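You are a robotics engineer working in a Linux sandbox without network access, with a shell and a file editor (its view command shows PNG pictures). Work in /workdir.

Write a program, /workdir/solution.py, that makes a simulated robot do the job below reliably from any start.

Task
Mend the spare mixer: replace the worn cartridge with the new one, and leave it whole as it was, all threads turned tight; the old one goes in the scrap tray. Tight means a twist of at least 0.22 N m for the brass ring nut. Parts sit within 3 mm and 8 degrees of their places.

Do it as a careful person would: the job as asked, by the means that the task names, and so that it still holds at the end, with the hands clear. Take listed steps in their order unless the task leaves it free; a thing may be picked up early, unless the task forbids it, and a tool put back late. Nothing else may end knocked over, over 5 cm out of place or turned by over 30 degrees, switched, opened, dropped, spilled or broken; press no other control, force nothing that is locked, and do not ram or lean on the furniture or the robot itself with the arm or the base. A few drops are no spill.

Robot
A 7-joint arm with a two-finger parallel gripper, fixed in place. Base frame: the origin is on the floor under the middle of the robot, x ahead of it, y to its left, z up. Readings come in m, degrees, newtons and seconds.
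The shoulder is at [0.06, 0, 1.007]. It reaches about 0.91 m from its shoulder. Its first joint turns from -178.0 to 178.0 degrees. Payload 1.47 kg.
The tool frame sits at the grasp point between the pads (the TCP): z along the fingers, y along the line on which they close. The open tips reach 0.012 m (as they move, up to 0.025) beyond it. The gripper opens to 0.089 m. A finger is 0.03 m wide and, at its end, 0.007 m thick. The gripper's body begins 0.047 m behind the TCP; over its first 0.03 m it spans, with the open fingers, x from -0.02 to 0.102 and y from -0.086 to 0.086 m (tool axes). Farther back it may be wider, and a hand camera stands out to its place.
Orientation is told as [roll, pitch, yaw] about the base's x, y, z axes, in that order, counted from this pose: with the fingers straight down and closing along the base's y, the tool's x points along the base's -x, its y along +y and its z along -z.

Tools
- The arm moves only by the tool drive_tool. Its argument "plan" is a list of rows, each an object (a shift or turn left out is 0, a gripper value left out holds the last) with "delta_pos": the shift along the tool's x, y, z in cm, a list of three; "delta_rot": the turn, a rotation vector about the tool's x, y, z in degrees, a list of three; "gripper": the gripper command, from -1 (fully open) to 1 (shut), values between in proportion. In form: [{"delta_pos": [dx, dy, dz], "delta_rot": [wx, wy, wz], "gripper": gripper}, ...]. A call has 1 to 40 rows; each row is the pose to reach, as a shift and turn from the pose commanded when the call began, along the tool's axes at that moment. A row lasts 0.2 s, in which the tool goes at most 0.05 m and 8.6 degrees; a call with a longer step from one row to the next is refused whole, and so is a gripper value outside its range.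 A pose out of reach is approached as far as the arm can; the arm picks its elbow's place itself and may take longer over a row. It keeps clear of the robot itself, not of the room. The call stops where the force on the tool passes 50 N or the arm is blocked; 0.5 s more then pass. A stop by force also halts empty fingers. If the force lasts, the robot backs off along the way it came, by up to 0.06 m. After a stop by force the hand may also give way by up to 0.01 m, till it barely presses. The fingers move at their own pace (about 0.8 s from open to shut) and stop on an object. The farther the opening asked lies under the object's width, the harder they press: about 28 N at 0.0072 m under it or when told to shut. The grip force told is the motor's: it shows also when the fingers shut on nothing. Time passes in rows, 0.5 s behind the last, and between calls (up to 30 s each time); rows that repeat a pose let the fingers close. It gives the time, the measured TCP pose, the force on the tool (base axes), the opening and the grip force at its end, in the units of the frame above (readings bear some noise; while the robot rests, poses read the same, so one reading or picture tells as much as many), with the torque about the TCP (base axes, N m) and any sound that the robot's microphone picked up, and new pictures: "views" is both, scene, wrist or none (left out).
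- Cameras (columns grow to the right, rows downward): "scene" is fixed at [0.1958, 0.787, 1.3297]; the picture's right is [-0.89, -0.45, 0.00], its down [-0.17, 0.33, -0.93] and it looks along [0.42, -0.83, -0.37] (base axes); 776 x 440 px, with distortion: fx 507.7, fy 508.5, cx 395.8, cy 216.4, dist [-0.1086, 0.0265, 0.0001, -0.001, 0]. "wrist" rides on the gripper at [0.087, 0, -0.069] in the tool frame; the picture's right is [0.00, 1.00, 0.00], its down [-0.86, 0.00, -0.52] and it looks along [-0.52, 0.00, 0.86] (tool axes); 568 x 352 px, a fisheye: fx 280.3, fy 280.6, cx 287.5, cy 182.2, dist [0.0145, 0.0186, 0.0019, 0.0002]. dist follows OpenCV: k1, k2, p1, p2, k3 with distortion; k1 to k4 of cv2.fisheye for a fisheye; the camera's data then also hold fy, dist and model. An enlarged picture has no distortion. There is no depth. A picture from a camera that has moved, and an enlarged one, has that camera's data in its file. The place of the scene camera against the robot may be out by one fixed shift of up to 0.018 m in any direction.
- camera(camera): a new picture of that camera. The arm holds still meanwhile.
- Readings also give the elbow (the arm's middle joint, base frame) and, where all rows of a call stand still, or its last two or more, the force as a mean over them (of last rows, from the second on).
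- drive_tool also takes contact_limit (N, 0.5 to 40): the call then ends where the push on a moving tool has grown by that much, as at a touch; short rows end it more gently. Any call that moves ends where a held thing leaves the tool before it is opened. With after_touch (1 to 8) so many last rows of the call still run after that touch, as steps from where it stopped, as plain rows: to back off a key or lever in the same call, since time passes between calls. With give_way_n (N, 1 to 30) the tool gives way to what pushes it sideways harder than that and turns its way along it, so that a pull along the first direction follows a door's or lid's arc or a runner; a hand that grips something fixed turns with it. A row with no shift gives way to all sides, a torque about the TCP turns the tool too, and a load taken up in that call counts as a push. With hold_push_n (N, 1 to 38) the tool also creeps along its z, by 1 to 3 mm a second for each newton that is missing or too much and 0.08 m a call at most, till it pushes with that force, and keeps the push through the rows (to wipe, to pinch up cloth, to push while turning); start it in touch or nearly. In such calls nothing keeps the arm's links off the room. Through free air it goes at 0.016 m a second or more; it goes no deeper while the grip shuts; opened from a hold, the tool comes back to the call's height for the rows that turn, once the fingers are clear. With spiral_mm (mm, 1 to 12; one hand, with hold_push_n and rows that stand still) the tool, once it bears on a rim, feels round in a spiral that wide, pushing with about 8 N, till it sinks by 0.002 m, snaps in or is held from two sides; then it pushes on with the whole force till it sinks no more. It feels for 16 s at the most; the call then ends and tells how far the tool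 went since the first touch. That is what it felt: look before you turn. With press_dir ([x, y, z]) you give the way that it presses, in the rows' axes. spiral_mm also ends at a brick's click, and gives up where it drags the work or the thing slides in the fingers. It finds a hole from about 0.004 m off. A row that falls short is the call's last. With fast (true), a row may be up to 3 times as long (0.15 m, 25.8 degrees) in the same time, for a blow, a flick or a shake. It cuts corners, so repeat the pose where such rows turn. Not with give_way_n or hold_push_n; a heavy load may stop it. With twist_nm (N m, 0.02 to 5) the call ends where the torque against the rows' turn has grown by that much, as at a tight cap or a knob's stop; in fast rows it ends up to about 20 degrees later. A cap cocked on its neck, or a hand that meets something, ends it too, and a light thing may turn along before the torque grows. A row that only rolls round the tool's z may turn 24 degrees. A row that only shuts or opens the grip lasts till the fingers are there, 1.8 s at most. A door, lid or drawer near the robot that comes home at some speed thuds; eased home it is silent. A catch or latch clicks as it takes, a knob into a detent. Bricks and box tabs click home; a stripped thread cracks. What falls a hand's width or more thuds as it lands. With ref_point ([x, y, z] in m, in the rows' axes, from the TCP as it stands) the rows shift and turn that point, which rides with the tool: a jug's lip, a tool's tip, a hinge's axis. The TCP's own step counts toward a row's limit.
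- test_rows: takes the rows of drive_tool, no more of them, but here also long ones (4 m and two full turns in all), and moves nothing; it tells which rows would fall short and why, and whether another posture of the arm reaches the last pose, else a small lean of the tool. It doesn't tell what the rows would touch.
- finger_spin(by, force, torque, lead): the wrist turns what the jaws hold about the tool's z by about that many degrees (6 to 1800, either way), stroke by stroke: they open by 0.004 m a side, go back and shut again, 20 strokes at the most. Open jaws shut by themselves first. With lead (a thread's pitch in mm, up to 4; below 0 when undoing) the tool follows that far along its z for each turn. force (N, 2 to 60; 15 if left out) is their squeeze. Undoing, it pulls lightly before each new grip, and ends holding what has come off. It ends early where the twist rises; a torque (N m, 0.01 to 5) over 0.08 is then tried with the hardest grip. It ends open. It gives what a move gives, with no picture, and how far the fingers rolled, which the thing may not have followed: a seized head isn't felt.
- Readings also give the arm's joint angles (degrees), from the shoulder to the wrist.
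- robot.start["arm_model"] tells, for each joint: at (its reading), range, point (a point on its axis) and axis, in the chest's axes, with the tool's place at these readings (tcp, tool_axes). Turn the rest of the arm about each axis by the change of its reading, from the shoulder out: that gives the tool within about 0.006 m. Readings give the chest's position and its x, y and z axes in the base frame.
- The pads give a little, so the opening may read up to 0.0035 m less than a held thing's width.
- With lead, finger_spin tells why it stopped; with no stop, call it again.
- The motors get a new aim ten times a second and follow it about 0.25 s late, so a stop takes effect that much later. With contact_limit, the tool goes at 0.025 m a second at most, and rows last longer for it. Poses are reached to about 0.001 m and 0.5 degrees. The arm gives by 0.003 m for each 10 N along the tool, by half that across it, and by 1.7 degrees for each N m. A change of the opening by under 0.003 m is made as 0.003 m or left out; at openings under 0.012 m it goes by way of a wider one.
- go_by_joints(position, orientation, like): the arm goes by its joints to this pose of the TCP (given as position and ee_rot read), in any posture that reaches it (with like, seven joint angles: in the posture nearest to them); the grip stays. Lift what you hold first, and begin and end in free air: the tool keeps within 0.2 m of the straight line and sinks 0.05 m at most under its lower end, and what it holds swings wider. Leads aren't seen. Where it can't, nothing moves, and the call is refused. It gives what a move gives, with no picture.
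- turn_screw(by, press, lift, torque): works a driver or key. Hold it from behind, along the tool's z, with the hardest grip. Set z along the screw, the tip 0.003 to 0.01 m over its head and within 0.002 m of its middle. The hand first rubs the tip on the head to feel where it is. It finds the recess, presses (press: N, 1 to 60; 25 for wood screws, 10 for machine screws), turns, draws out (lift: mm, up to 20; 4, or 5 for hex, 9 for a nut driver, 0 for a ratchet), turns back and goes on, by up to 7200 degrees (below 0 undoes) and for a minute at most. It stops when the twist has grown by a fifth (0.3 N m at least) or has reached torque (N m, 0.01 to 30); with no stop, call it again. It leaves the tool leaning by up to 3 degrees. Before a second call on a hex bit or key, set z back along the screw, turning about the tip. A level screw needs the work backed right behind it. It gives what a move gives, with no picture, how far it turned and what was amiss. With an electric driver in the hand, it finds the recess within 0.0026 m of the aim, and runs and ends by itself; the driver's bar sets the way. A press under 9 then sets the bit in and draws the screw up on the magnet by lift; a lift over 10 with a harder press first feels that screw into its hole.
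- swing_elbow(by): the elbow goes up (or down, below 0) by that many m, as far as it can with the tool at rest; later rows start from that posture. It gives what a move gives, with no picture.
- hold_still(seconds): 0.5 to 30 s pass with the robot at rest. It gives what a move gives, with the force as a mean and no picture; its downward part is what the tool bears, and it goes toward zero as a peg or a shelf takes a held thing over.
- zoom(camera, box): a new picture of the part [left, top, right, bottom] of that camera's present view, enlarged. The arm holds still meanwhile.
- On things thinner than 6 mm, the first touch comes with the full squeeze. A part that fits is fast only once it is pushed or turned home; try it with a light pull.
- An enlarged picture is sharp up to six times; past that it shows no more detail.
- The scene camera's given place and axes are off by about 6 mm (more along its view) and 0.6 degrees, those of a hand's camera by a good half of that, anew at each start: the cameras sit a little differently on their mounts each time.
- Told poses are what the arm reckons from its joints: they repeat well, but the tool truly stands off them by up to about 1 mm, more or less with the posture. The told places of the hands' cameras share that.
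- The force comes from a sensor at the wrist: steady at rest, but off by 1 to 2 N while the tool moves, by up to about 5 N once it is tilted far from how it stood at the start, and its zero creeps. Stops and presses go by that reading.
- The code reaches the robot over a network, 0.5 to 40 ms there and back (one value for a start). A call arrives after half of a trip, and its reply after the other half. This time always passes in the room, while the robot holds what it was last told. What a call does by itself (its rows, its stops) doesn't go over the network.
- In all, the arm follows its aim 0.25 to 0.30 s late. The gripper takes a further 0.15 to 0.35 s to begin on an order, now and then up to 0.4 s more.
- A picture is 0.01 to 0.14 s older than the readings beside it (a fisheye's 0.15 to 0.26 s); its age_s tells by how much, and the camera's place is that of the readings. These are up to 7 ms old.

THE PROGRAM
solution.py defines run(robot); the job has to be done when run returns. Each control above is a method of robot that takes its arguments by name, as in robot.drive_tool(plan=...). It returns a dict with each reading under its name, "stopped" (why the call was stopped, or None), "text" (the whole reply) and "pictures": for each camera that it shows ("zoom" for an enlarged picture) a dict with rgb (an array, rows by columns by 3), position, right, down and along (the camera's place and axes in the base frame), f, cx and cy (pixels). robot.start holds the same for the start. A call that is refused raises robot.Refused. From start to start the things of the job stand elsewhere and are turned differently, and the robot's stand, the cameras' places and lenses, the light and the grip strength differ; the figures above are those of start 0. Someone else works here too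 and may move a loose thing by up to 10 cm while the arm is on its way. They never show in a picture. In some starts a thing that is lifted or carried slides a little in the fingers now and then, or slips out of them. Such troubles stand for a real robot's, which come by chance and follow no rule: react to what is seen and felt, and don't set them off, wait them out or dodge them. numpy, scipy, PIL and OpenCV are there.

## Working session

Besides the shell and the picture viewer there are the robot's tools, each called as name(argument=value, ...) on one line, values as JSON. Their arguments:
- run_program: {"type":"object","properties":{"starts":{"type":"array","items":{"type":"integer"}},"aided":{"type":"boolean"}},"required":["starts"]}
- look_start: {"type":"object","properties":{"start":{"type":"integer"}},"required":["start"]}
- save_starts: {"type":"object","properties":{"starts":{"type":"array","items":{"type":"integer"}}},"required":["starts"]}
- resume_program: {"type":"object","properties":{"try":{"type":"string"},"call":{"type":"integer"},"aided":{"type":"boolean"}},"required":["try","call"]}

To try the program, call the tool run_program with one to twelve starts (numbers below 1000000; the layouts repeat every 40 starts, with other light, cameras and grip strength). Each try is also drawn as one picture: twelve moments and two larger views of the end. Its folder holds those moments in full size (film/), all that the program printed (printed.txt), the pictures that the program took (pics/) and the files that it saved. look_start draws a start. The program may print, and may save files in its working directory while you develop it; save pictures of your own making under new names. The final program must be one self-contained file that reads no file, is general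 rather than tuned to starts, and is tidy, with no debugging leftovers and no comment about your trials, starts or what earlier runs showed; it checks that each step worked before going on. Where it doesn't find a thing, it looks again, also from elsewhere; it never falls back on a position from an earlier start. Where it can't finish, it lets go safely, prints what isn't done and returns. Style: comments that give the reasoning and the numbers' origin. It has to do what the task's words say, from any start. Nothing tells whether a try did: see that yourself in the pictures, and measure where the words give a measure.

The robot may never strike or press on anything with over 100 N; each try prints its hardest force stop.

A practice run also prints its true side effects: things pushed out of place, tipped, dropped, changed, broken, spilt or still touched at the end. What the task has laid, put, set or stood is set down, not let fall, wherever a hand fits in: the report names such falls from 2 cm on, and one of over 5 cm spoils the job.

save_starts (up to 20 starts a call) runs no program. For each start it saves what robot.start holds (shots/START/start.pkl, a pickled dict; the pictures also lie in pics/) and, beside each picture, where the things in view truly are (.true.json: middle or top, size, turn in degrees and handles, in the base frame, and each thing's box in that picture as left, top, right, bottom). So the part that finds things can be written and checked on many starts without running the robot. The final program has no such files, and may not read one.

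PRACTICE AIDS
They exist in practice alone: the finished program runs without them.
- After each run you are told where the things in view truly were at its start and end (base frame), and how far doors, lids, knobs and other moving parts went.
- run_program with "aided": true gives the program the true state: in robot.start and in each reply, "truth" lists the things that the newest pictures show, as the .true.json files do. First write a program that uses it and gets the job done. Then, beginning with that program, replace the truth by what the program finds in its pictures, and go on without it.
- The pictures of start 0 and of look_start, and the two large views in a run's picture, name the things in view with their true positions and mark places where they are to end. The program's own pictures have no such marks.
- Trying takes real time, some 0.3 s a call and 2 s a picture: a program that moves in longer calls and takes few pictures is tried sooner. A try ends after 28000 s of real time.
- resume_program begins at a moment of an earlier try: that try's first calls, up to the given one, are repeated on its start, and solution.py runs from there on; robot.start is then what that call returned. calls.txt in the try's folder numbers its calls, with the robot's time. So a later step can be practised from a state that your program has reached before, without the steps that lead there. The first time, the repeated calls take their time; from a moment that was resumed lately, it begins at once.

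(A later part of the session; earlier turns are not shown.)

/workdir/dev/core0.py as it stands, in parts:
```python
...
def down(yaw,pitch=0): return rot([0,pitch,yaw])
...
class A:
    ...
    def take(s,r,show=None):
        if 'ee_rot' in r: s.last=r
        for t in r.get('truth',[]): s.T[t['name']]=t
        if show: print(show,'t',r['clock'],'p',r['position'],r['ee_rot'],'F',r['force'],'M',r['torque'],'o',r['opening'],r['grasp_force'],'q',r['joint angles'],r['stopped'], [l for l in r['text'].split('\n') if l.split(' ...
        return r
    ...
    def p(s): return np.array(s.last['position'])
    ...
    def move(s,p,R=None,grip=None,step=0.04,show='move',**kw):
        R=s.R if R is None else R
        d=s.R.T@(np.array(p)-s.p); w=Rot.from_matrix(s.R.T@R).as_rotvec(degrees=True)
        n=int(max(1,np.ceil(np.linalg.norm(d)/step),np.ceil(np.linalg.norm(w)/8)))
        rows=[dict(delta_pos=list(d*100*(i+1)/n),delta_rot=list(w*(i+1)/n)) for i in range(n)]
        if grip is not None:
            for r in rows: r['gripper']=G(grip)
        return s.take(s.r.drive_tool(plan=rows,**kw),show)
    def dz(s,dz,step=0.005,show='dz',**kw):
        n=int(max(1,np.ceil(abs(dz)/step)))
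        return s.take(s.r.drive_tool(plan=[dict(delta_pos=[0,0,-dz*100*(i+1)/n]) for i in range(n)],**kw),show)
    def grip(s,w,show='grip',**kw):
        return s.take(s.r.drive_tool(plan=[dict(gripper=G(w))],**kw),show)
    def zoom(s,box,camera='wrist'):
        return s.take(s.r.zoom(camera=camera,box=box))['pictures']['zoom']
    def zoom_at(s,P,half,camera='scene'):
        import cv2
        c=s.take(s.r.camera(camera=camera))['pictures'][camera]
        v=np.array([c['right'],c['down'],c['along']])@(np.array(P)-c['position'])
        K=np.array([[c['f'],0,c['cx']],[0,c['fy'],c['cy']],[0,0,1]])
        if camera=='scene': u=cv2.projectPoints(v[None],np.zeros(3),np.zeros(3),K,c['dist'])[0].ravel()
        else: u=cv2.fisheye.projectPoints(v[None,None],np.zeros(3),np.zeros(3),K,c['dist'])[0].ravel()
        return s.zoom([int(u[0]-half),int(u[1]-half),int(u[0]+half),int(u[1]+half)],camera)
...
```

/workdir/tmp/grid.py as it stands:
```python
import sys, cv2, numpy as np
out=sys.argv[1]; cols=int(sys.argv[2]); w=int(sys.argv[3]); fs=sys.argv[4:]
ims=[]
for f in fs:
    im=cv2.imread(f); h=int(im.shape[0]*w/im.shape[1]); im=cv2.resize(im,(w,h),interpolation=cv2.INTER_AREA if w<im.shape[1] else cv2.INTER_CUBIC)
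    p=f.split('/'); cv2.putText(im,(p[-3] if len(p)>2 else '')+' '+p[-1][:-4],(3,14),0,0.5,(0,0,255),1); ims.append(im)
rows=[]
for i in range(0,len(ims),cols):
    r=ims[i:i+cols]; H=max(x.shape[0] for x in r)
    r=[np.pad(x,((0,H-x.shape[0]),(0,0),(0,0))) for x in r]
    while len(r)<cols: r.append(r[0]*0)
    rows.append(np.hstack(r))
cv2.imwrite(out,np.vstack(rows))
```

```bash
cd /workdir; grep -v '^  ' runs/007_start0/printed.txt | sed 's/ q \[[^]]*\]//' | cut -c1-230 | tail -n +15 | head -26;  python3 tmp/grid.py tmp/g.jpg 4 480 runs/007_start0/pics/*zoom.png
```

```text
move t 20.5 p [0.5606, -0.1003, 1.0889] [-0.1, 0.0, -145.0] F [0.0, -0.1, -1.1] M [0.0, -0.01, -0.01] o 0.0416 27.1 None []
move t 22.0 p [0.5605, -0.1001, 0.9112] [-0.1, 0.0, -145.0] F [0.3, -0.7, -1.3] M [0.1, 0.03, 0.0] o 0.0416 27.2 None []
dz t 23.7 p [0.5603, -0.0994, 0.8916] [-0.1, 0.0, -145.0] F [-0.1, -0.1, -0.1] M [0.01, 0.01, 0.0] o 0.0416 27.7 stopped in row 6: the force on the tool changed by as much as was asked; the commanded pose now lies on the row's lin
grip t 24.8 p [0.5603, -0.0994, 0.8916] [-0.1, 0.0, -145.0] F [0.1, -0.1, -0.4] M [0.02, 0.02, 0.0] o 0.0695 0.0 None ['mean force: [0.02, -0.15, -0.24]']
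dz t 25.8 p [0.5599, -0.0991, 0.9517] [-0.1, 0.0, -145.0] F [0.4, 0.0, -0.7] M [0.02, 0.06, 0.0] o 0.0695 0.1 None []
move t 27.3 p [0.5598, -0.1002, 1.0904] [0.1, 0.2, -144.9] F [-0.1, -0.1, -0.5] M [0.0, 0.0, 0.0] o 0.0695 0.0 None []
move t 29.1 p [0.6722, 0.0948, 1.089] [0.1, -0.1, -145.0] F [0.1, -0.2, -0.8] M [0.03, 0.02, 0.0] o 0.0695 0.1 None []
move t 31.1 p [0.6722, 0.0942, 1.0062] [0.1, 0.0, -145.0] F [0.2, -0.4, -0.6] M [0.05, 0.02, 0.0] o 0.0695 0.2 None []
move t 32.6 p [0.6718, 0.0952, 1.0043] [0.1, 0.0, -145.0] F [0.2, -0.3, -0.5] M [0.04, 0.02, 0.0] o 0.0695 0.0 None []
grip t 34.4 p [0.6719, 0.0957, 1.0048] [-0.1, 0.1, -145.0] F [0.3, -0.3, 1.9] M [0.0, 0.08, -0.01] o 0.0528 27.1 None ['mean force: [0.41, -0.33, 0.53]', 'heard: pop']
dz t 35.9 p [0.6722, 0.0951, 1.0059] [0.1, 0.1, -145.0] F [1.2, -2.2, 1.2] M [0.02, -0.07, 0.0] o 0.0528 27.8 None []
dz t 36.6 p [0.6722, 0.0951, 1.006] [0.1, 0.0, -145.0] F [1.8, -2.3, -0.7] M [0.01, -0.11, 0.0] o 0.0528 28.0 None []
dz t 37.4 p [0.6717, 0.0958, 1.0081] [-0.1, 0.0, -145.0] F [0.4, -1.2, -1.3] M [0.02, -0.07, 0.0] o 0.0528 27.5 None []
dz t 38.9 p [0.6715, 0.0959, 1.0112] [0.0, 0.1, -145.0] F [0.5, -0.5, -0.9] M [0.01, 0.02, 0.0] o 0.0528 27.8 None []
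dz t 39.6 p [0.6719, 0.0952, 1.014] [0.0, 0.1, -145.0] F [0.0, -0.3, -1.0] M [0.04, -0.01, 0.0] o 0.0528 27.9 None []
dz t 40.3 p [0.6719, 0.0953, 1.0159] [0.0, 0.1, -145.0] F [-0.2, 0.1, -1.0] M [-0.01, -0.03, 0.0] o 0.0528 27.8 None []
dz t 41.1 p [0.6719, 0.0955, 1.0179] [0.0, 0.1, -145.0] F [0.4, -0.2, -0.8] M [0.03, 0.05, -0.01] o 0.0528 27.3 None []
dz t 41.8 p [0.672, 0.0953, 1.0195] [0.0, 0.1, -145.0] F [0.2, -0.6, -1.2] M [0.08, 0.02, 0.0] o 0.0528 27.9 None []
dz t 44.9 p [0.6719, 0.0953, 1.0846] [0.0, 0.1, -145.0] F [0.4, 0.0, -0.8] M [0.01, 0.05, 0.0] o 0.0528 27.4 None []
move t 46.5 p [0.6596, -0.1, 1.0898] [-0.1, 0.1, -144.9] F [0.5, 0.0, -1.3] M [0.0, 0.08, 0.0] o 0.0528 27.5 None []
move t 48.4 p [0.6594, -0.1003, 0.9201] [0.0, -0.3, -145.0] F [0.3, 0.1, -1.1] M [-0.03, 0.05, -0.01] o 0.0528 27.9 None []
dz t 49.9 p [0.6594, -0.1005, 0.9062] [0.0, -0.3, -145.0] F [-0.6, -0.2, 0.1] M [0.04, 0.0, 0.0] o 0.0528 27.8 stopped in row 5: the force on the tool changed by as much as was asked; the commanded pose now lies on the row's line,
grip t 51.2 p [0.6594, -0.1005, 0.9062] [0.0, -0.3, -145.0] F [0.0, -0.3, -0.3] M [0.05, 0.01, -0.01] o 0.0803 0.1 None ['mean force: [-0.12, -0.18, -0.26]']
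dz t 52.1 p [0.6593, -0.1008, 0.9662] [0.0, -0.3, -145.0] F [0.1, 0.3, -1.4] M [-0.05, 0.02, -0.01] o 0.0803 0.1 None []
move t 53.9 p [0.6599, -0.0999, 1.0895] [-0.1, 0.2, -145.0] F [0.1, 0.0, -0.7] M [-0.01, 0.01, -0.01] o 0.0803 0.1 None []
move t 55.5 p [0.6723, 0.0954, 1.0599] [0.0, 0.0, -145.1] F [-0.1, -0.8, -0.9] M [0.12, -0.01, 0.01] o 0.0803 0.0 None []
```

View /workdir/tmp/g.jpg

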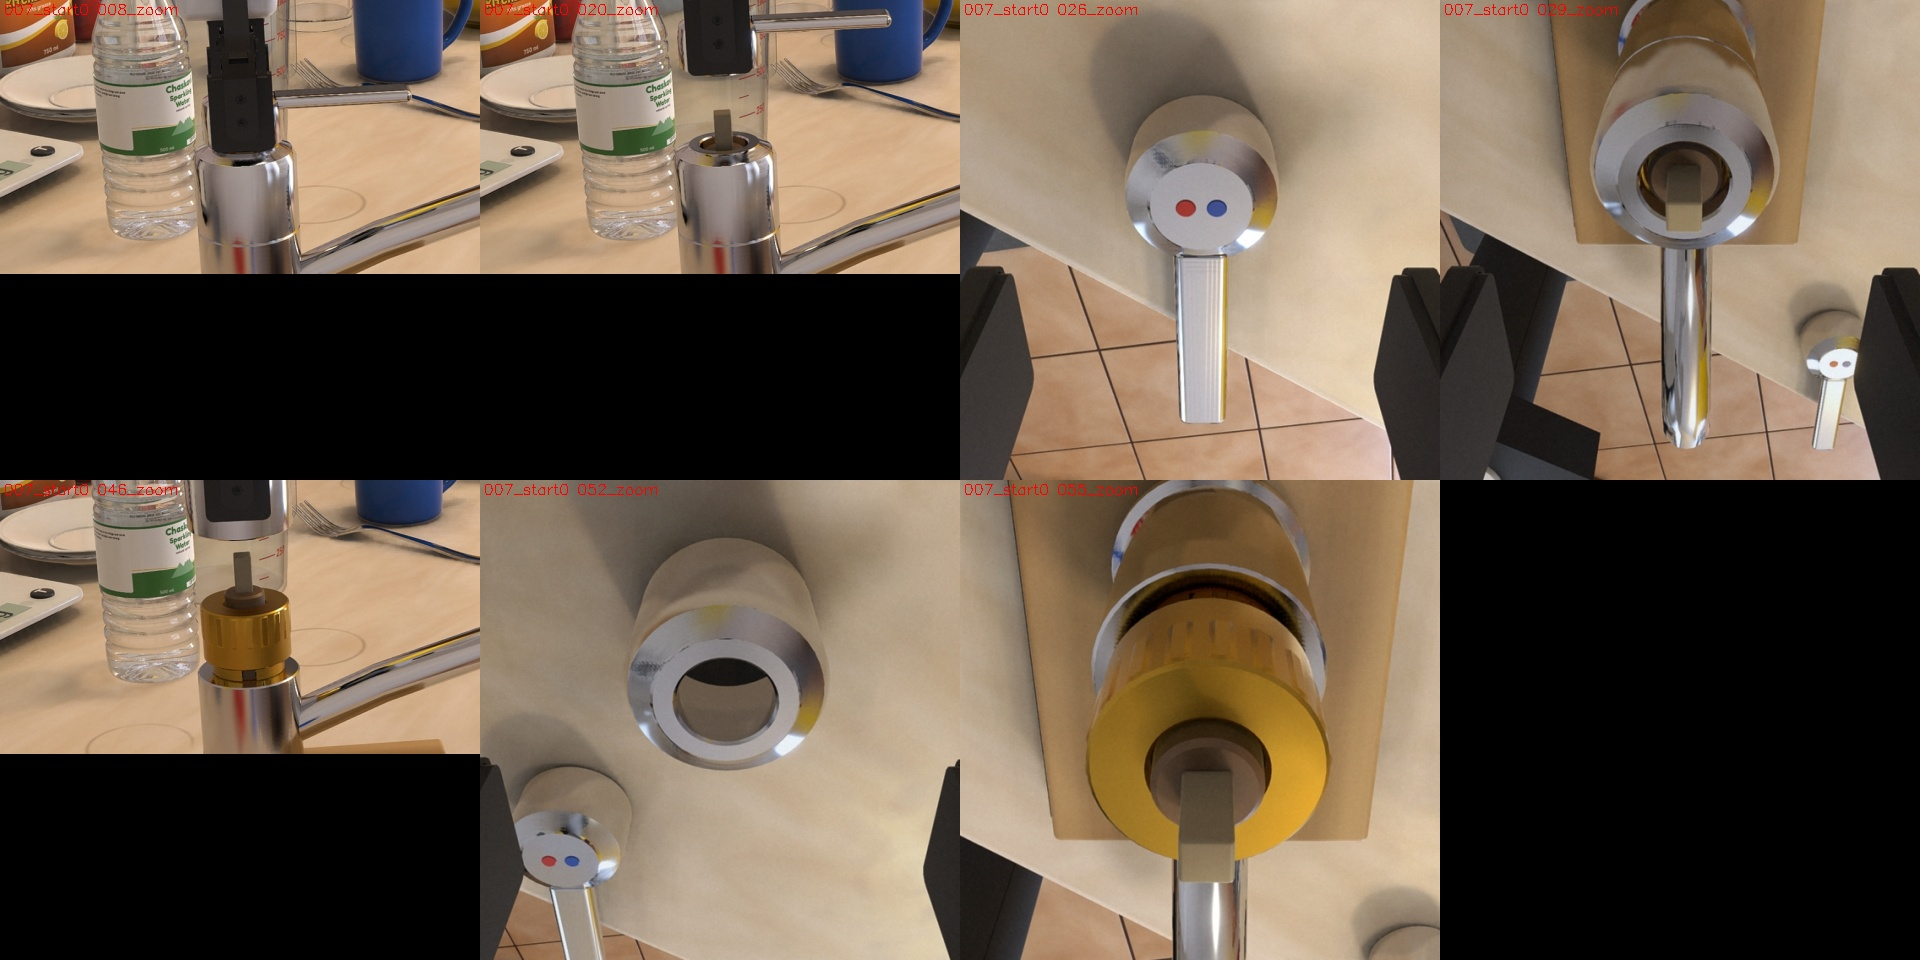

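```bash
cd /workdir; tail -3 runs/007_start0/calls.txt; cat >> dev/core0.py <<'E'
    def short(s,*names):
        s.take(s.r.camera(camera='scene'))
        print('    ',[(n[:9],t['centre'],t['yaw'],t['tilt']) for n,t in s.T.items() if any(k in n for k in names) and 'centre' in t])
    def turn(s,deg,dz=0,step=20,show='turn',**kw):
        n=int(np.ceil(abs(deg)/step))
        rows=[dict(delta_pos=[0,0,-dz*100*(i+1)/n],delta_rot=[0,0,deg*(i+1)/n]) for i in range(n)]
        return s.take(s.r.drive_tool(plan=rows,**kw),show)
E
cat > dev/e2.py <<'E'
def run(robot):
    a=A(robot); a.take(robot.hold_still(seconds=0.5))
    d=[0.672,0.095]
    a.move([*d,1.06],down(-300),grip=0.06)
    a.move([*d,1.012],down(-300)); a.move([*d,1.012],down(-300))
    a.grip(0)
    for i in range(4):
        a.turn(-3); a.short('nut','spare')
    for i in range(4):
        a.turn(-60,step=8); a.short('nut','spare')
    a.grip(0.06)
    a.turn(120)
    for i in range(6):
        a.take(robot.finger_spin(by=-180,lead=-1.5,force=15),'spin'); a.short('nut','spare')
E
cat dev/core0.py dev/e2.py > solution.py
```

```text
48 53.9 s drive_tool
49 55.5 s drive_tool
50 55.5 s zoom
```

resume_program(try="007_start0", call=49, aided=true)

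```text
start 0: the program ran to its end; ended at 245 s after 35 calls; force stops 0; side effects: none; picture: runs/008_start0/film.png
truly, at the start (base frame, m): spare mixer middle [0.628, 0.064, 0.928], turned -145.0 degrees; new cartridge middle [0.543, 0.258, 0.897], turned 66.0 degrees; chrome dome middle [0.672, 0.095, 0.994], turned -145.0 degrees; mixer lever middle [0.644, 0.076, 1.032], turned -145.0 degrees; mixer scrap top [0.639, 0.318, 0.869], turned -32.0 degrees
truly, at the end (base frame, m): spare mixer middle [0.628, 0.064, 0.928], turned -143.0 degrees; new cartridge middle [0.543, 0.258, 0.897], turned 66.0 degrees; brass ring nut middle [0.671, 0.097, 0.997], turned -92.0 degrees; chrome dome middle [0.659, -0.1, 0.889], turned -145.0 degrees; mixer lever middle [0.533, -0.118, 0.878], turned -145.0 degrees; worn cartridge middle [0.67, 0.098, 1.002], turned -143.0 degrees; mixer scrap top [0.639, 0.318, 0.869], turned -32.0 degrees; scrap tray middle [0.639, 0.318, 0.876], turned -32.0 degrees; water bottle cap middle [0.88, -0.09, 1.075], turned -90.0 degrees; water bottle middle [0.88, -0.09, 0.971], turned -90.0 degrees; milk pan lid middle [0.87, 0.326, 0.957], turned -90.0 degrees; milk pan middle [0.87, 0.26, 0.904], turned -90.0 degrees; kettle switch middle [0.978, 0.182, 0.903], turned to 0.0 degrees (shut 0.0, open 14.0); kettle middle [1.075, 0.206, 0.979], turned -90.0 degrees; kettle lid middle [1.076, 0.234, 1.08], turned to -0.0 degrees (shut 0.0, open 82.0); measuring jug middle [0.93, -0.26, 0.937], turned -90.0 degrees
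truly, parts that move: kettle switch turns from 0 (shut) to 14 (open) degrees: 0 at the start, 0 to 0 on the way, 0 at the end; kettle lid turns from 0 (shut) to 82 (open) degrees: -0 at the start, -0 to -0 on the way, -0 at the end; dishwasher program dial turns from 0 (shut) to 240 (open) degrees: 0 at the start, 0 to 0 on the way, 0 at the end; kitchen scale tare button slides from 0 (shut) to 2 (open) mm: -0 at the start, -0 to -0 on the way, -0 at the end
mix', [0.628, 0.064, 0.928], -145.0, 0), ('brass rin', [0.672, 0.095, 0.994], 108.0, 0)]
grip t 78.9 p [0.6722, 0.0939, 1.0129] [-0.1, 0.1, -48.0] F [0.1, -0.5, -0.5] M [0.08, 0.01, 0.0] o 0.0596 0.0 q [5.5, 30.6, 4.9, 67.8, -2.5, 81.8, -122.0] None ['mean force: [0.15, -0.64, -0.33]']
turn t 80.6 p [0.672, 0.094, 1.0124] [-0.2, 0.1, -168.3] F [-0.1, -0.3, -0.5] M [0.04, -0.02, 0.01] o 0.0596 0.1 q [16.7, 30.6, -12.0, 68.5, 6.3, 81.5, -6.4] None []
spin t 104.0 p [0.6719, 0.0941, 1.0138] [-0.5, 0.0, -167.9] F [0.3, -0.4, -0.2] M [0.07, 0.05, 0.01] o 0.068 0.1 q [13.8, 30.5, -8.0, 68.0, 4.5, 81.8, -5.7] None ['mean force: [0.3, -0.35, -0.21]', 'fingers rolled: -180.0', 'strokes: 3']
     [('spare mix', [0.628, 0.064, 0.928], -145.0, 0), ('brass rin', [0.672, 0.095, 0.995], -72.0, 0)]
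spin t 127.4 p [0.6723, 0.0938, 1.0146] [-1.2, 0.2, -167.7] F [0.0, -0.2, -0.6] M [0.04, 0.0, 0.0] o 0.068 0.2 q [11.6, 30.3, -5.0, 68.0, 3.8, 81.7, -5.6] None ['mean force: [0.08, -0.08, -0.6]', 'fingers rolled: -180.0', 'strokes: 3']
     [('spare mix', [0.628, 0.064, 0.928], -145.0, 0), ('brass rin', [0.672, 0.095, 0.996], 108.0, 0)]
spin t 151.0 p [0.6722, 0.0938, 1.0153] [-1.7, 0.6, -167.5] F [0.0, -0.1, -0.6] M [0.03, -0.01, 0.0] o 0.068 0.0 q [10.0, 29.7, -2.9, 68.8, 3.2, 81.0, -5.5] None ['mean force: [-0.04, -0.03, -0.61]', 'fingers rolled: -180.0', 'strokes: 3']
     [('spare mix', [0.628, 0.064, 0.928], -145.0, 0), ('brass rin', [0.672, 0.095, 0.996], -74.0, 0)]
spin t 174.3 p [0.6718, 0.0935, 1.0161] [-2.1, 0.8, -167.3] F [0.5, -0.2, -0.2] M [0.04, 0.07, 0.0] o 0.068 0.1 q [8.8, 29.5, -1.4, 69.1, 2.9, 80.8, -5.6] None ['mean force: [0.51, -0.17, -0.36]', 'fingers rolled: -180.0', 'strokes: 3']
     [('spare mix', [0.628, 0.064, 0.928], -145.0, 0), ('brass rin', [0.672, 0.095, 0.997], 104.0, 0)]
spin t 205.8 p [0.6719, 0.0938, 1.0174] [-1.4, 1.0, -168.4] F [-0.1, 0.1, -0.1] M [-0.01, -0.02, -0.01] o 0.068 0.1 q [8.4, 29.2, -0.3, 69.3, 1.6, 80.6, -3.7] None ['mean force: [-0.13, 0.13, -0.08]', 'fingers rolled: -180.0', 'strokes: 3']
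     [('spare mix', [0.628, 0.064, 0.928], -145.0, 0), ('brass rin', [0.672, 0.095, 0.997], -95.0, 0)]
spin t 244.5 p [0.6702, 0.0956, 1.0201] [-0.9, 1.0, -171.7] F [-0.3, 0.1, -0.1] M [-0.02, -0.05, 0.0] o 0.0684 0.1 q [8.4, 28.9, 0.2, 69.5, 0.8, 80.7, 0.1] None ['mean force: [-0.29, 0.14, -0.1]', 'fingers rolled: -179.0', 'strokes: 4']
     [('spare mix', [0.628, 0.064, 0.928], -143.0, 0), ('brass rin', [0.671, 0.097, 0.997], -92.0, 0)]
```

```bash
cd /workdir; cat runs/008_start0/printed.txt | sed 's/ q \[[^]]*\]//' | cut -c1-200 | head -22
```

```text
move t 61.3 p [0.672, 0.095, 1.0604] [-0.1, 0.1, 59.9] F [0.0, -0.2, -0.3] M [0.01, 0.0, 0.0] o 0.0605 0.0 None []
move t 63.0 p [0.6726, 0.0957, 1.0123] [-0.1, 0.1, 59.9] F [-0.2, -0.2, -0.2] M [0.02, -0.04, -0.01] o 0.0605 0.1 None []
move t 63.9 p [0.6722, 0.0946, 1.0122] [0.3, -0.2, 60.0] F [-0.1, -0.1, -0.4] M [0.02, -0.01, 0.0] o 0.0605 0.0 None []
grip t 65.7 p [0.6723, 0.0945, 1.0124] [0.2, -0.2, 59.9] F [1.1, 0.0, -0.5] M [0.0, -0.3, -0.02] o 0.0451 27.8 None ['mean force: [0.14, -0.12, -0.21]']
turn t 66.5 p [0.6723, 0.0945, 1.0124] [0.2, -0.2, 63.1] F [-1.8, -0.2, 0.4] M [-0.08, -0.33, -0.05] o 0.0451 27.9 None []
     [('spare mix', [0.628, 0.064, 0.928], -145.0, 0), ('brass rin', [0.672, 0.095, 0.993], -142.0, 0)]
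turn t 67.2 p [0.6722, 0.0945, 1.0124] [0.2, -0.2, 66.1] F [2.3, 0.1, -0.8] M [0.06, 0.01, 0.02] o 0.0451 27.3 None []
     [('spare mix', [0.628, 0.064, 0.928], -145.0, 0), ('brass rin', [0.672, 0.095, 0.993], -139.0, 0)]
turn t 68.0 p [0.6722, 0.0946, 1.0124] [0.2, -0.2, 68.9] F [-1.3, 0.1, 0.1] M [0.01, -0.32, -0.04] o 0.0451 28.2 None []
     [('spare mix', [0.628, 0.064, 0.928], -145.0, 0), ('brass rin', [0.672, 0.095, 0.993], -136.0, 0)]
turn t 68.7 p [0.6722, 0.0946, 1.0124] [0.1, -0.2, 71.9] F [2.2, 0.0, -0.3] M [0.04, 0.34, 0.0] o 0.0451 27.7 None []
     [('spare mix', [0.628, 0.064, 0.928], -145.0, 0), ('brass rin', [0.672, 0.095, 0.993], -133.0, 0)]
turn t 70.9 p [0.6718, 0.0946, 1.0125] [0.1, -0.1, 132.2] F [2.0, -0.4, -0.4] M [0.08, -0.13, 0.03] o 0.0451 27.5 None []
     [('spare mix', [0.628, 0.064, 0.928], -145.0, 0), ('brass rin', [0.672, 0.095, 0.993], -72.0, 0)]
turn t 73.0 p [0.6717, 0.0942, 1.0127] [0.1, -0.3, -167.8] F [-4.7, -0.4, 0.9] M [-0.44, -0.06, 0.03] o 0.0451 27.3 None []
     [('spare mix', [0.628, 0.064, 0.928], -145.0, 0), ('brass rin', [0.672, 0.095, 0.994], -12.0, 0)]
turn t 75.2 p [0.6718, 0.0937, 1.0127] [-0.1, -0.1, -108.1] F [-1.3, -0.2, -0.4] M [-0.16, -0.52, -0.04] o 0.0451 27.6 None []
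     [('spare mix', [0.628, 0.064, 0.928], -145.0, 0), ('brass rin', [0.672, 0.095, 0.994], 48.0, 0)]
turn t 77.3 p [0.6722, 0.0938, 1.0129] [-0.1, 0.1, -48.0] F [3.7, -1.1, -0.2] M [-0.1, 0.04, 0.01] o 0.0451 27.1 None []
     [('spare mix', [0.628, 0.064, 0.928], -145.0, 0), ('brass rin', [0.672, 0.095, 0.994], 108.0, 0)]
grip t 78.9 p [0.6722, 0.0939, 1.0129] [-0.1, 0.1, -48.0] F [0.1, -0.5, -0.5] M [0.08, 0.01, 0.0] o 0.0596 0.0 None ['mean force: [0.15, -0.64, -0.33]']
turn t 80.6 p [0.672, 0.094, 1.0124] [-0.2, 0.1, -168.3] F [-0.1, -0.3, -0.5] M [0.04, -0.02, 0.01] o 0.0596 0.1 None []
```

```bash
cd /workdir; cat > dev/e3.py <<'E'
def run(robot):
    a=A(robot); a.take(robot.hold_still(seconds=0.5))
    d=[0.672,0.095]; z=1.012
    a.move([*d,1.06],down(-280),grip=0.06,show=None)
    for k in range(6):
        a.move([*d,z],down(-280),show=None); a.move([*d,z],down(-280),show=None)
        a.grip(0,show=None)
        a.turn(-200,dz=0.0015*200/360); a.short('nut','spare'); z+=0.0015*200/360
        if k<5:
            a.grip(0.06,show=None); a.turn(200,show=None)
    a.dz(0.002);a.dz(0.002);a.dz(0.055,step=0.01)
    a.take(robot.camera(camera='wrist'))
    a.zoom_at([*d,1.0],30); a.short('nut','spare','worn')
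    P=np.array([0.74,-0.05]); yaw=-145
    a.move([*d,1.08],down(yaw),show=None)
    P=np.array([0.58,-0.19])
    a.move([*P,1.08],down(yaw),show=None)
    a.move([*P,0.91],down(yaw),show=None)
    a.dz(-0.03,contact_limit=3); a.short('nut')
    a.grip(0.08,show=None)
    a.dz(0.06,step=0.03,show=None)
    a.zoom([204,100,364,260])
    a.move([*P,1.08],down(yaw),show=None)
    a.move([*d,1.06],down(yaw),show=None)
    a.zoom([204,100,364,260])
    a.move([*d,1.06],down(yaw+90),show=None)
    a.zoom([204,100,364,260])
    a.move([*d,1.06],down(yaw),show=None,grip=0.045)
    a.move([*d,1.018],down(yaw),show=None)
    a.move([*d,1.018],down(yaw),show=None)
    a.grip(0); a.zoom([204,120,364,280])
    for i in range(5): a.dz(0.002)
    a.dz(0.04); a.short('worn','spare'); a.zoom([204,120,364,280])
    a.zoom_at([*d,1.0],30)
    a.move([0.639,0.318,1.07],down(yaw),show=None)
    a.move([0.639,0.318,0.93],down(yaw),show=None)
    a.dz(-0.03,contact_limit=3); a.short('worn')
    a.grip(0.05,show=None)
    a.dz(0.14,step=0.03,show=None)
    a.move([*d,1.03],down(yaw),show=None,grip=0.089)
    a.zoom([204,100,364,260])
    a.move([*d,1.03],down(yaw+90),show=None)
    a.zoom([204,100,364,260])
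    a.move([*d,1.03],down(yaw),show=None)
    a.move([*d,1.03],down(yaw-90),show=None)
    a.zoom([204,100,364,260])
    a.move([*d,1.03],down(yaw-90),show=None)
E
cat dev/core0.py dev/e3.py > solution.py
```

```text
(no output)
```

resume_program(try="007_start0", call=49, aided=true)

```text
start 0: the program ran to its end; ended at 166 s after 91 calls; force stops 0; side effects: none; picture: runs/009_start0/film.png
truly, at the start (base frame, m): spare mixer middle [0.628, 0.064, 0.928], turned -145.0 degrees; new cartridge middle [0.543, 0.258, 0.897], turned 66.0 degrees; chrome dome middle [0.672, 0.095, 0.994], turned -145.0 degrees; mixer lever middle [0.644, 0.076, 1.032], turned -145.0 degrees; mixer scrap top [0.639, 0.318, 0.869], turned -32.0 degrees
truly, at the end (base frame, m): spare mixer middle [0.628, 0.064, 0.928], turned -145.0 degrees; new cartridge middle [0.543, 0.258, 0.897], turned 66.0 degrees; brass ring nut middle [0.582, -0.19, 0.88], turned -84.0 degrees; chrome dome middle [0.659, -0.1, 0.889], turned -145.0 degrees; mixer lever middle [0.533, -0.118, 0.878], turned -145.0 degrees; worn cartridge middle [0.637, 0.322, 0.901], turned -136.0 degrees; mixer scrap top [0.639, 0.318, 0.869], turned -32.0 degrees; scrap tray middle [0.639, 0.318, 0.876], turned -32.0 degrees; water bottle cap middle [0.88, -0.09, 1.075], turned -90.0 degrees; water bottle middle [0.88, -0.09, 0.971], turned -90.0 degrees; milk pan lid middle [0.87, 0.326, 0.957], turned -90.0 degrees; milk pan middle [0.87, 0.26, 0.904], turned -90.0 degrees; kettle switch middle [0.978, 0.182, 0.903], turned to 0.0 degrees (shut 0.0, open 14.0); kettle middle [1.075, 0.206, 0.979], turned -90.0 degrees; kettle lid middle [1.076, 0.234, 1.08], turned to -0.0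 degrees (shut 0.0, open 82.0); measuring jug middle [0.93, -0.26, 0.937], turned -90.0 degrees
truly, parts that move: kettle switch turns from 0 (shut) to 14 (open) degrees: 0 at the start, 0 to 0 on the way, 0 at the end; kettle lid turns from 0 (shut) to 82 (open) degrees: -0 at the start, -0 to -0 on the way, -0 at the end; kitchen scale tare button slides from 0 (shut) to 2 (open) mm: -0 at the start, -0 to -0 on the way, -0 at the end; dishwasher program dial turns from 0 (shut) to 240 (open) degrees: 0 at the start, 0 to 0 on the way, 0 at the end
 -1.4, 94.8, -90.5] None []
     [('spare mix', [0.628, 0.064, 0.928], -145.0, 0), ('brass rin', [0.673, 0.095, 1.057], -19.0, 0), ('worn cart', [0.671, 0.097, 1.002], -145.0, 0)]
dz t 125.7 p [0.5812, -0.191, 0.9002] [0.2, 0.0, -145.3] F [0.2, -0.3, -0.3] M [0.03, 0.04, 0.01] o 0.0455 27.5 q [-5.7, 20.4, -16.3, 102.7, 6.5, 57.6, -59.1] stopped in row 4: the force on the tool changed by as much as was asked; the commanded pose now lies on the row's line, as far along as the tool got ["stopped in row 4: the force on the tool changed by as much as was asked; the commanded pose now lies on the row's line, as far along as the tool got"]
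     [('brass rin', [0.582, -0.19, 0.88], -84.0, 0)]
grip t 140.9 p [0.6719, 0.0944, 1.0181] [0.1, 0.1, -145.3] F [-0.1, -0.1, -0.4] M [0.02, -0.01, 0.0] o 0.0299 28.1 q [13.5, 30.4, -7.1, 67.5, 3.6, 82.2, -27.8] None ['mean force: [-0.09, -0.1, -0.4]']
dz t 141.7 p [0.6721, 0.0944, 1.0202] [0.1, 0.2, -145.3] F [0.3, -0.2, -0.9] M [0.04, 0.04, -0.01] o 0.0299 27.8 q [13.5, 30.4, -7.1, 67.1, 3.6, 82.5, -27.8] None []
dz t 142.4 p [0.6722, 0.0944, 1.0218] [0.1, 0.1, -145.3] F [0.2, 0.0, -0.9] M [0.0, 0.03, 0.0] o 0.0299 28.2 q [13.5, 30.5, -7.1, 66.7, 3.6, 82.9, -27.8] None []
dz t 143.2 p [0.672, 0.0943, 1.0237] [0.1, 0.1, -145.3] F [0.4, 0.2, -0.7] M [-0.02, 0.05, 0.0] o 0.0299 27.7 q [13.4, 30.5, -7.1, 66.3, 3.6, 83.2, -27.8] None []
dz t 143.9 p [0.6719, 0.0942, 1.0254] [0.1, 0.1, -145.3] F [0.2, -0.1, -1.1] M [0.02, 0.02, -0.01] o 0.0299 27.5 q [13.4, 30.6, -7.1, 66.0, 3.6, 83.5, -27.8] None []
dz t 144.6 p [0.6722, 0.0944, 1.0277] [0.1, 0.1, -145.3] F [0.5, -0.2, -1.2] M [0.05, 0.06, -0.01] o 0.0299 28.5 q [13.4, 30.6, -7.1, 65.5, 3.6, 83.9, -27.8] None []
dz t 146.8 p [0.6722, 0.0946, 1.0677] [0.1, 0.1, -145.3] F [0.2, -0.2, -0.4] M [0.03, 0.03, 0.0] o 0.0299 27.8 q [12.7, 33.1, -6.9, 54.9, 3.7, 92.1, -27.6] None []
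     [('spare mix', [0.628, 0.064, 0.928], -145.0, 0), ('worn cart', [0.671, 0.097, 1.052], -145.0, 0)]
dz t 151.3 p [0.6387, 0.3192, 0.9174] [-0.1, -0.1, -145.0] F [0.0, -0.1, 0.1] M [0.02, 0.0, -0.01] o 0.0297 27.9 q [30.1, 42.1, -2.1, 64.8, 1.5, 73.3, -6.9] stopped in row 4: the force on the tool changed by as much as was asked; the commanded pose now lies on the row's line, as far along as the tool got ["stopped in row 4: the force on the tool changed by as much as was asked; the commanded pose now lies on the row's line, as far along as the tool got"]
     [('worn cart', [0.637, 0.321, 0.901], -136.0, 0)]
```

```bash
cd /workdir; cat runs/009_start0/printed.txt | sed 's/ q \[[^]]*\]//' | cut -c1-160 | head -16; python3 tmp/grid.py tmp/g.jpg 4 480 runs/009_start0/pics/*zoom.png
```

```text
turn t 66.5 p [0.6722, 0.0934, 1.0119] [0.0, -0.2, -79.8] F [-2.2, -3.0, 0.9] M [-0.31, 0.24, -0.03] o 0.0451 27.8 None []
     [('spare mix', [0.628, 0.064, 0.928], -145.0, 0), ('brass rin', [0.672, 0.095, 0.994], 55.0, 0)]
turn t 76.4 p [0.6722, 0.093, 1.0138] [0.0, -0.2, -80.2] F [1.1, -2.4, -0.3] M [-0.09, 0.53, -0.03] o 0.0451 27.5 None []
     [('spare mix', [0.628, 0.064, 0.928], -145.0, 0), ('brass rin', [0.672, 0.095, 0.995], -105.0, 0)]
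turn t 86.4 p [0.6718, 0.0939, 1.0145] [0.1, -0.2, -79.7] F [-3.0, -0.7, -0.6] M [0.04, -0.07, -0.02] o 0.0455 27.1 None []
     [('spare mix', [0.628, 0.064, 0.928], -145.0, 0), ('brass rin', [0.672, 0.095, 0.995], 96.0, 0)]
turn t 95.9 p [0.672, 0.093, 1.0153] [0.2, -0.4, -79.7] F [0.1, -3.5, -0.4] M [0.02, -0.02, -0.02] o 0.0455 27.9 None []
     [('spare mix', [0.628, 0.064, 0.928], -145.0, 0), ('brass rin', [0.672, 0.095, 0.996], -64.0, 0)]
turn t 105.5 p [0.6725, 0.0921, 1.0164] [-0.1, -0.1, -79.6] F [-1.1, -3.7, 0.2] M [-0.06, 0.25, -0.03] o 0.046 27.4 None []
     [('spare mix', [0.628, 0.064, 0.928], -145.0, 0), ('brass rin', [0.672, 0.095, 0.997], 137.0, 0)]
turn t 115.0 p [0.6723, 0.0946, 1.0176] [-0.1, -0.3, -80.0] F [0.1, -0.4, 0.0] M [0.01, 0.07, 0.0] o 0.0455 26.6 None []
     [('spare mix', [0.628, 0.064, 0.928], -145.0, 0), ('brass rin', [0.672, 0.096, 0.998], -19.0, 0)]
dz t 115.8 p [0.672, 0.0948, 1.0194] [-0.2, -0.4, -80.2] F [0.3, -0.2, -0.9] M [0.04, 0.04, 0.0] o 0.0455 27.0 None []
dz t 116.5 p [0.6722, 0.0946, 1.0212] [-0.1, -0.4, -80.2] F [0.2, 0.1, -0.9] M [-0.02, 0.03, 0.0] o 0.0455 27.7 None []
dz t 118.2 p [0.6726, 0.0945, 1.077] [-0.1, -0.4, -80.2] F [0.4, -0.2, -0.9] M [0.03, 0.05, 0.0] o 0.0455 27.3 None []
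     [('spare mix', [0.628, 0.064, 0.928], -145.0, 0), ('brass rin', [0.673, 0.095, 1.057], -19.0, 0), ('worn cart', [0.671, 0.097, 1.002], -145.0, 0)]
```

View /workdir/tmp/g.jpg

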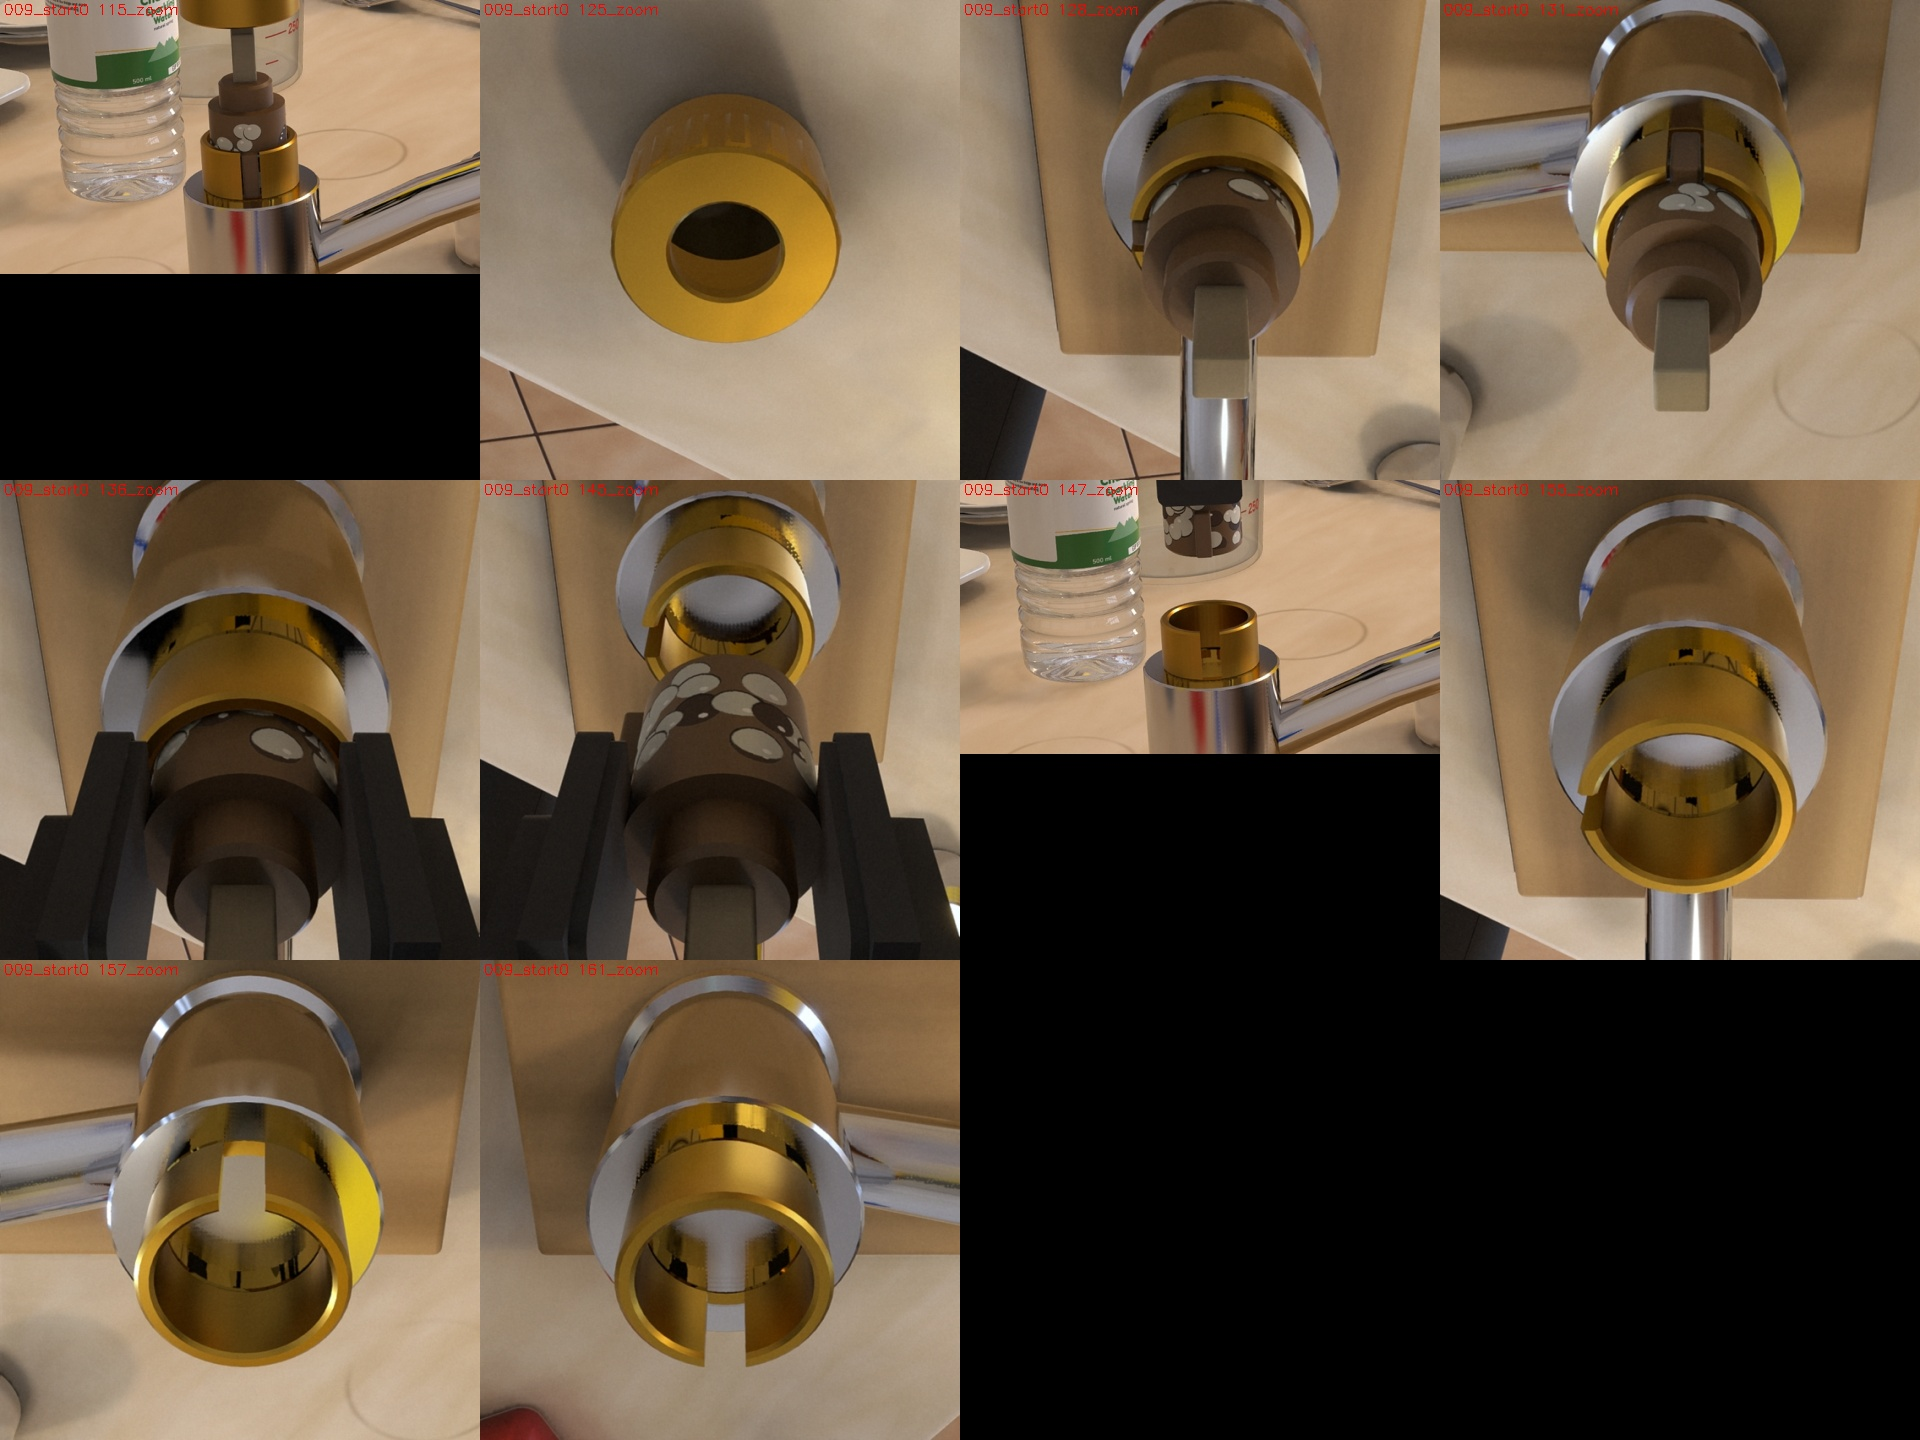

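```bash
cd /workdir; tail -1 runs/009_start0/calls.txt; sed -i "s/r\['joint angles'\],r\['stopped'\], \[l for/r['joint angles'], [l[:70] for/" dev/core0.py; cat > dev/e4.py <<'E'
def run(robot):
    a=A(robot); a.take(robot.hold_still(seconds=0.5))
    d=[0.672,0.095]; yaw=-145
    c=[0.543+0.0015*np.cos(np.radians(156)),0.258+0.0015*np.sin(np.radians(156))]
    def go(p,y,**k):
        a.move(p,down(y),show=None,**k); a.move(p,down(y),show=None)
    a.move([*c,1.05],down(66+45-360),show=None,grip=0.05)
    go([*c,0.913],66+45-360); a.grip(0)
    a.dz(0.03,step=0.03); a.zoom([204,170,364,330]); a.short('new')
    a.move([*c,1.05],show=None); a.move([*d,1.05],down(-180),show=None)
    go([*d,1.046],yaw+45); a.zoom([204,170,364,330]); a.short('new')
    a.dz(-0.035,contact_limit=4); a.short('new','spare')
    a.grip(0.05); a.dz(0.04,step=0.04); a.short('new','spare'); a.zoom([204,120,364,280])
    P=[0.582,-0.19]
    a.move([*P,1.07],down(yaw),show=None,grip=0.07); go([*P,0.900],yaw); a.grip(0)
    a.move([*P,1.07],show=None); a.zoom([184,150,384,350])
    a.move([*d,1.07],show=None); go([*d,1.06],yaw); go([*d,1.06],-60); a.short('nut')
    a.dz(-0.055,contact_limit=4); a.short('nut','spare')
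    for k in range(9):
        r=a.turn(200,dz=-0.0015*200/360,twist_nm=0.15); a.short('nut','spare')
        if r['stopped']: break
        z=a.p[2]
        a.grip(0.06,show=None); a.turn(-200,show=None); go([*d,z],-60); a.grip(0,show=None)
    for k in range(6):
        a.turn(1.5); a.short('nut','spare')
E
cat dev/core0.py dev/e4.py > solution.py
```

```text
140 165.9 s drive_tool
```

resume_program(try="009_start0", call=140, aided=true)

```text
start 0: the program ran to its end; ended at 295 s after 109 calls; force stops 0; side effects: none; picture: runs/010_start0/film.png
truly, at the start (base frame, m): spare mixer middle [0.628, 0.064, 0.928], turned -145.0 degrees; new cartridge middle [0.543, 0.258, 0.897], turned 66.0 degrees; chrome dome middle [0.672, 0.095, 0.994], turned -145.0 degrees; mixer lever middle [0.644, 0.076, 1.032], turned -145.0 degrees; mixer scrap top [0.639, 0.318, 0.869], turned -32.0 degrees
truly, at the end (base frame, m): spare mixer middle [0.628, 0.064, 0.928], turned -145.0 degrees; new cartridge middle [0.687, 0.102, 1.008], turned -129.0 degrees; brass ring nut middle [0.577, 0.138, 0.88], turned -26.0 degrees; chrome dome middle [0.659, -0.1, 0.889], turned -145.0 degrees; mixer lever middle [0.533, -0.118, 0.878], turned -145.0 degrees; worn cartridge middle [0.637, 0.32, 0.901], turned -145.0 degrees; mixer scrap top [0.639, 0.318, 0.869], turned -32.0 degrees; scrap tray middle [0.639, 0.318, 0.876], turned -32.0 degrees; water bottle middle [0.88, -0.09, 0.971], turned -90.0 degrees; milk pan lid middle [0.87, 0.326, 0.957], turned -90.0 degrees; milk pan middle [0.87, 0.26, 0.904], turned -90.0 degrees; kettle switch middle [0.978, 0.182, 0.903], turned to 0.0 degrees (shut 0.0, open 14.0); kettle lid middle [1.076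, 0.234, 1.08], turned to -0.0 degrees (shut 0.0, open 82.0); kettle middle [1.075, 0.206, 0.979], turned -90.0 degrees; kitchen scale tare button middle [1.014, -0.135, 0.884], slid to -0.0 (shut 0.0, open 0.002)
truly, parts that move: kettle switch turns from 0 (shut) to 14 (open) degrees: 0 at the start, 0 to 0 on the way, 0 at the end; kettle lid turns from 0 (shut) to 82 (open) degrees: -0 at the start, -0 to -0 on the way, -0 at the end; dishwasher program dial turns from 0 (shut) to 240 (open) degrees: 0 at the start, 0 to 0 on the way, 0 at the end; store cupboard door turns from 0 (shut) to 100 (open) degrees: 0 at the start, 0 to 0 on the way, 0 at the end; kitchen scale tare button slides from 0 (shut) to 2 (open) mm: -0 at the start, -0 to -0 on the way, -0 at the end
 20.5 q [17.6, 33.2, -15.2, 57.4, 8.2, 90.5, 85.2] []
     [('spare mix', [0.628, 0.064, 0.928], -145.0, 0), ('brass rin', [0.577, 0.138, 0.88], -26.0, 0)]
turn t 263.7 p [0.6722, 0.0953, 1.0546] [0.0, 0.1, 99.6] F [0.2, 0.3, -0.1] M [-0.04, 0.01, 0.0] o 0.0 22.2 q [18.9, 32.9, -17.0, 58.4, 9.1, 89.8, 84.9] []
     [('spare mix', [0.628, 0.064, 0.928], -145.0, 0), ('brass rin', [0.577, 0.138, 0.88], -26.0, 0)]
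turn t 273.3 p [0.6722, 0.0957, 1.0548] [0.3, 0.1, 99.9] F [0.1, -0.1, 0.2] M [0.0, 0.02, 0.0] o 0.0 22.8 q [17.8, 33.3, -15.3, 57.5, 8.2, 90.4, 85.1] []
     [('spare mix', [0.628, 0.064, 0.928], -145.0, 0), ('brass rin', [0.577, 0.138, 0.88], -26.0, 0)]
turn t 283.1 p [0.6713, 0.0953, 1.0534] [0.0, 0.0, 99.9] F [0.7, -0.3, -0.3] M [0.05, 0.08, 0.0] o 0.0 22.5 q [18.8, 32.5, -16.7, 59.2, 8.8, 89.4, 84.6] []
     [('spare mix', [0.628, 0.064, 0.928], -145.0, 0), ('brass rin', [0.577, 0.138, 0.88], -26.0, 0)]
turn t 291.1 p [0.6723, 0.0962, 1.0535] [-0.3, 0.0, -61.6] F [0.2, 0.1, 0.0] M [-0.03, 0.02, -0.01] o 0.0 22.3 q [0.6, 33.1, 14.3, 57.8, -7.8, 90.1, -105.7] []
     [('spare mix', [0.628, 0.064, 0.928], -145.0, 0), ('brass rin', [0.577, 0.138, 0.88], -26.0, 0)]
turn t 291.9 p [0.6723, 0.0962, 1.0535] [-0.2, 0.0, -63.4] F [0.2, 0.0, -0.1] M [-0.01, 0.01, 0.0] o 0.0 22.9 q [0.8, 33.1, 14.0, 57.8, -7.7, 90.1, -104.0] []
     [('spare mix', [0.628, 0.064, 0.928], -145.0, 0), ('brass rin', [0.577, 0.138, 0.88], -26.0, 0)]
turn t 292.6 p [0.6716, 0.0959, 1.0533] [-0.2, 0.0, -64.7] F [0.2, -0.1, -0.2] M [0.0, 0.01, -0.01] o 0.0 22.7 q [0.7, 32.7, 13.9, 58.5, -7.5, 89.8, -102.8] []
     [('spare mix', [0.628, 0.064, 0.928], -145.0, 0), ('brass rin', [0.577, 0.138, 0.88], -26.0, 0)]
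turn t 293.3 p [0.6722, 0.0957, 1.0534] [-0.2, 0.0, -66.4] F [0.2, 0.2, 0.1] M [-0.05, 0.01, -0.01] o 0.0 22.5 q [0.9, 32.9, 13.6, 58.1, -7.4, 89.9, -101.2] []
     [('spare mix', [0.628, 0.064, 0.928], -145.0, 0), ('brass rin', [0.577, 0.138, 0.88], -26.0, 0)]
turn t 294.1 p [0.6723, 0.0959, 1.0532] [-0.2, 0.0, -67.7] F [0.0, -0.2, -0.1] M [0.03, -0.01, -0.01] o 0.0 23.1 q [1.1, 32.9, 13.4, 58.1, -7.3, 89.9, -99.9] []
     [('spare mix', [0.628, 0.064, 0.928], -145.0, 0), ('brass rin', [0.577, 0.138, 0.88], -26.0, 0)]
turn t 294.8 p [0.6723, 0.0959, 1.0533] [-0.2, 0.0, -69.0] F [0.2, -0.1, -0.3] M [0.01, 0.02, -0.01] o 0.0 22.9 q [1.2, 32.9, 13.2, 58.1, -7.2, 89.9, -98.6] []
     [('spare mix', [0.628, 0.064, 0.928], -145.0, 0), ('brass rin', [0.577, 0.138, 0.88], -26.0, 0)]
```

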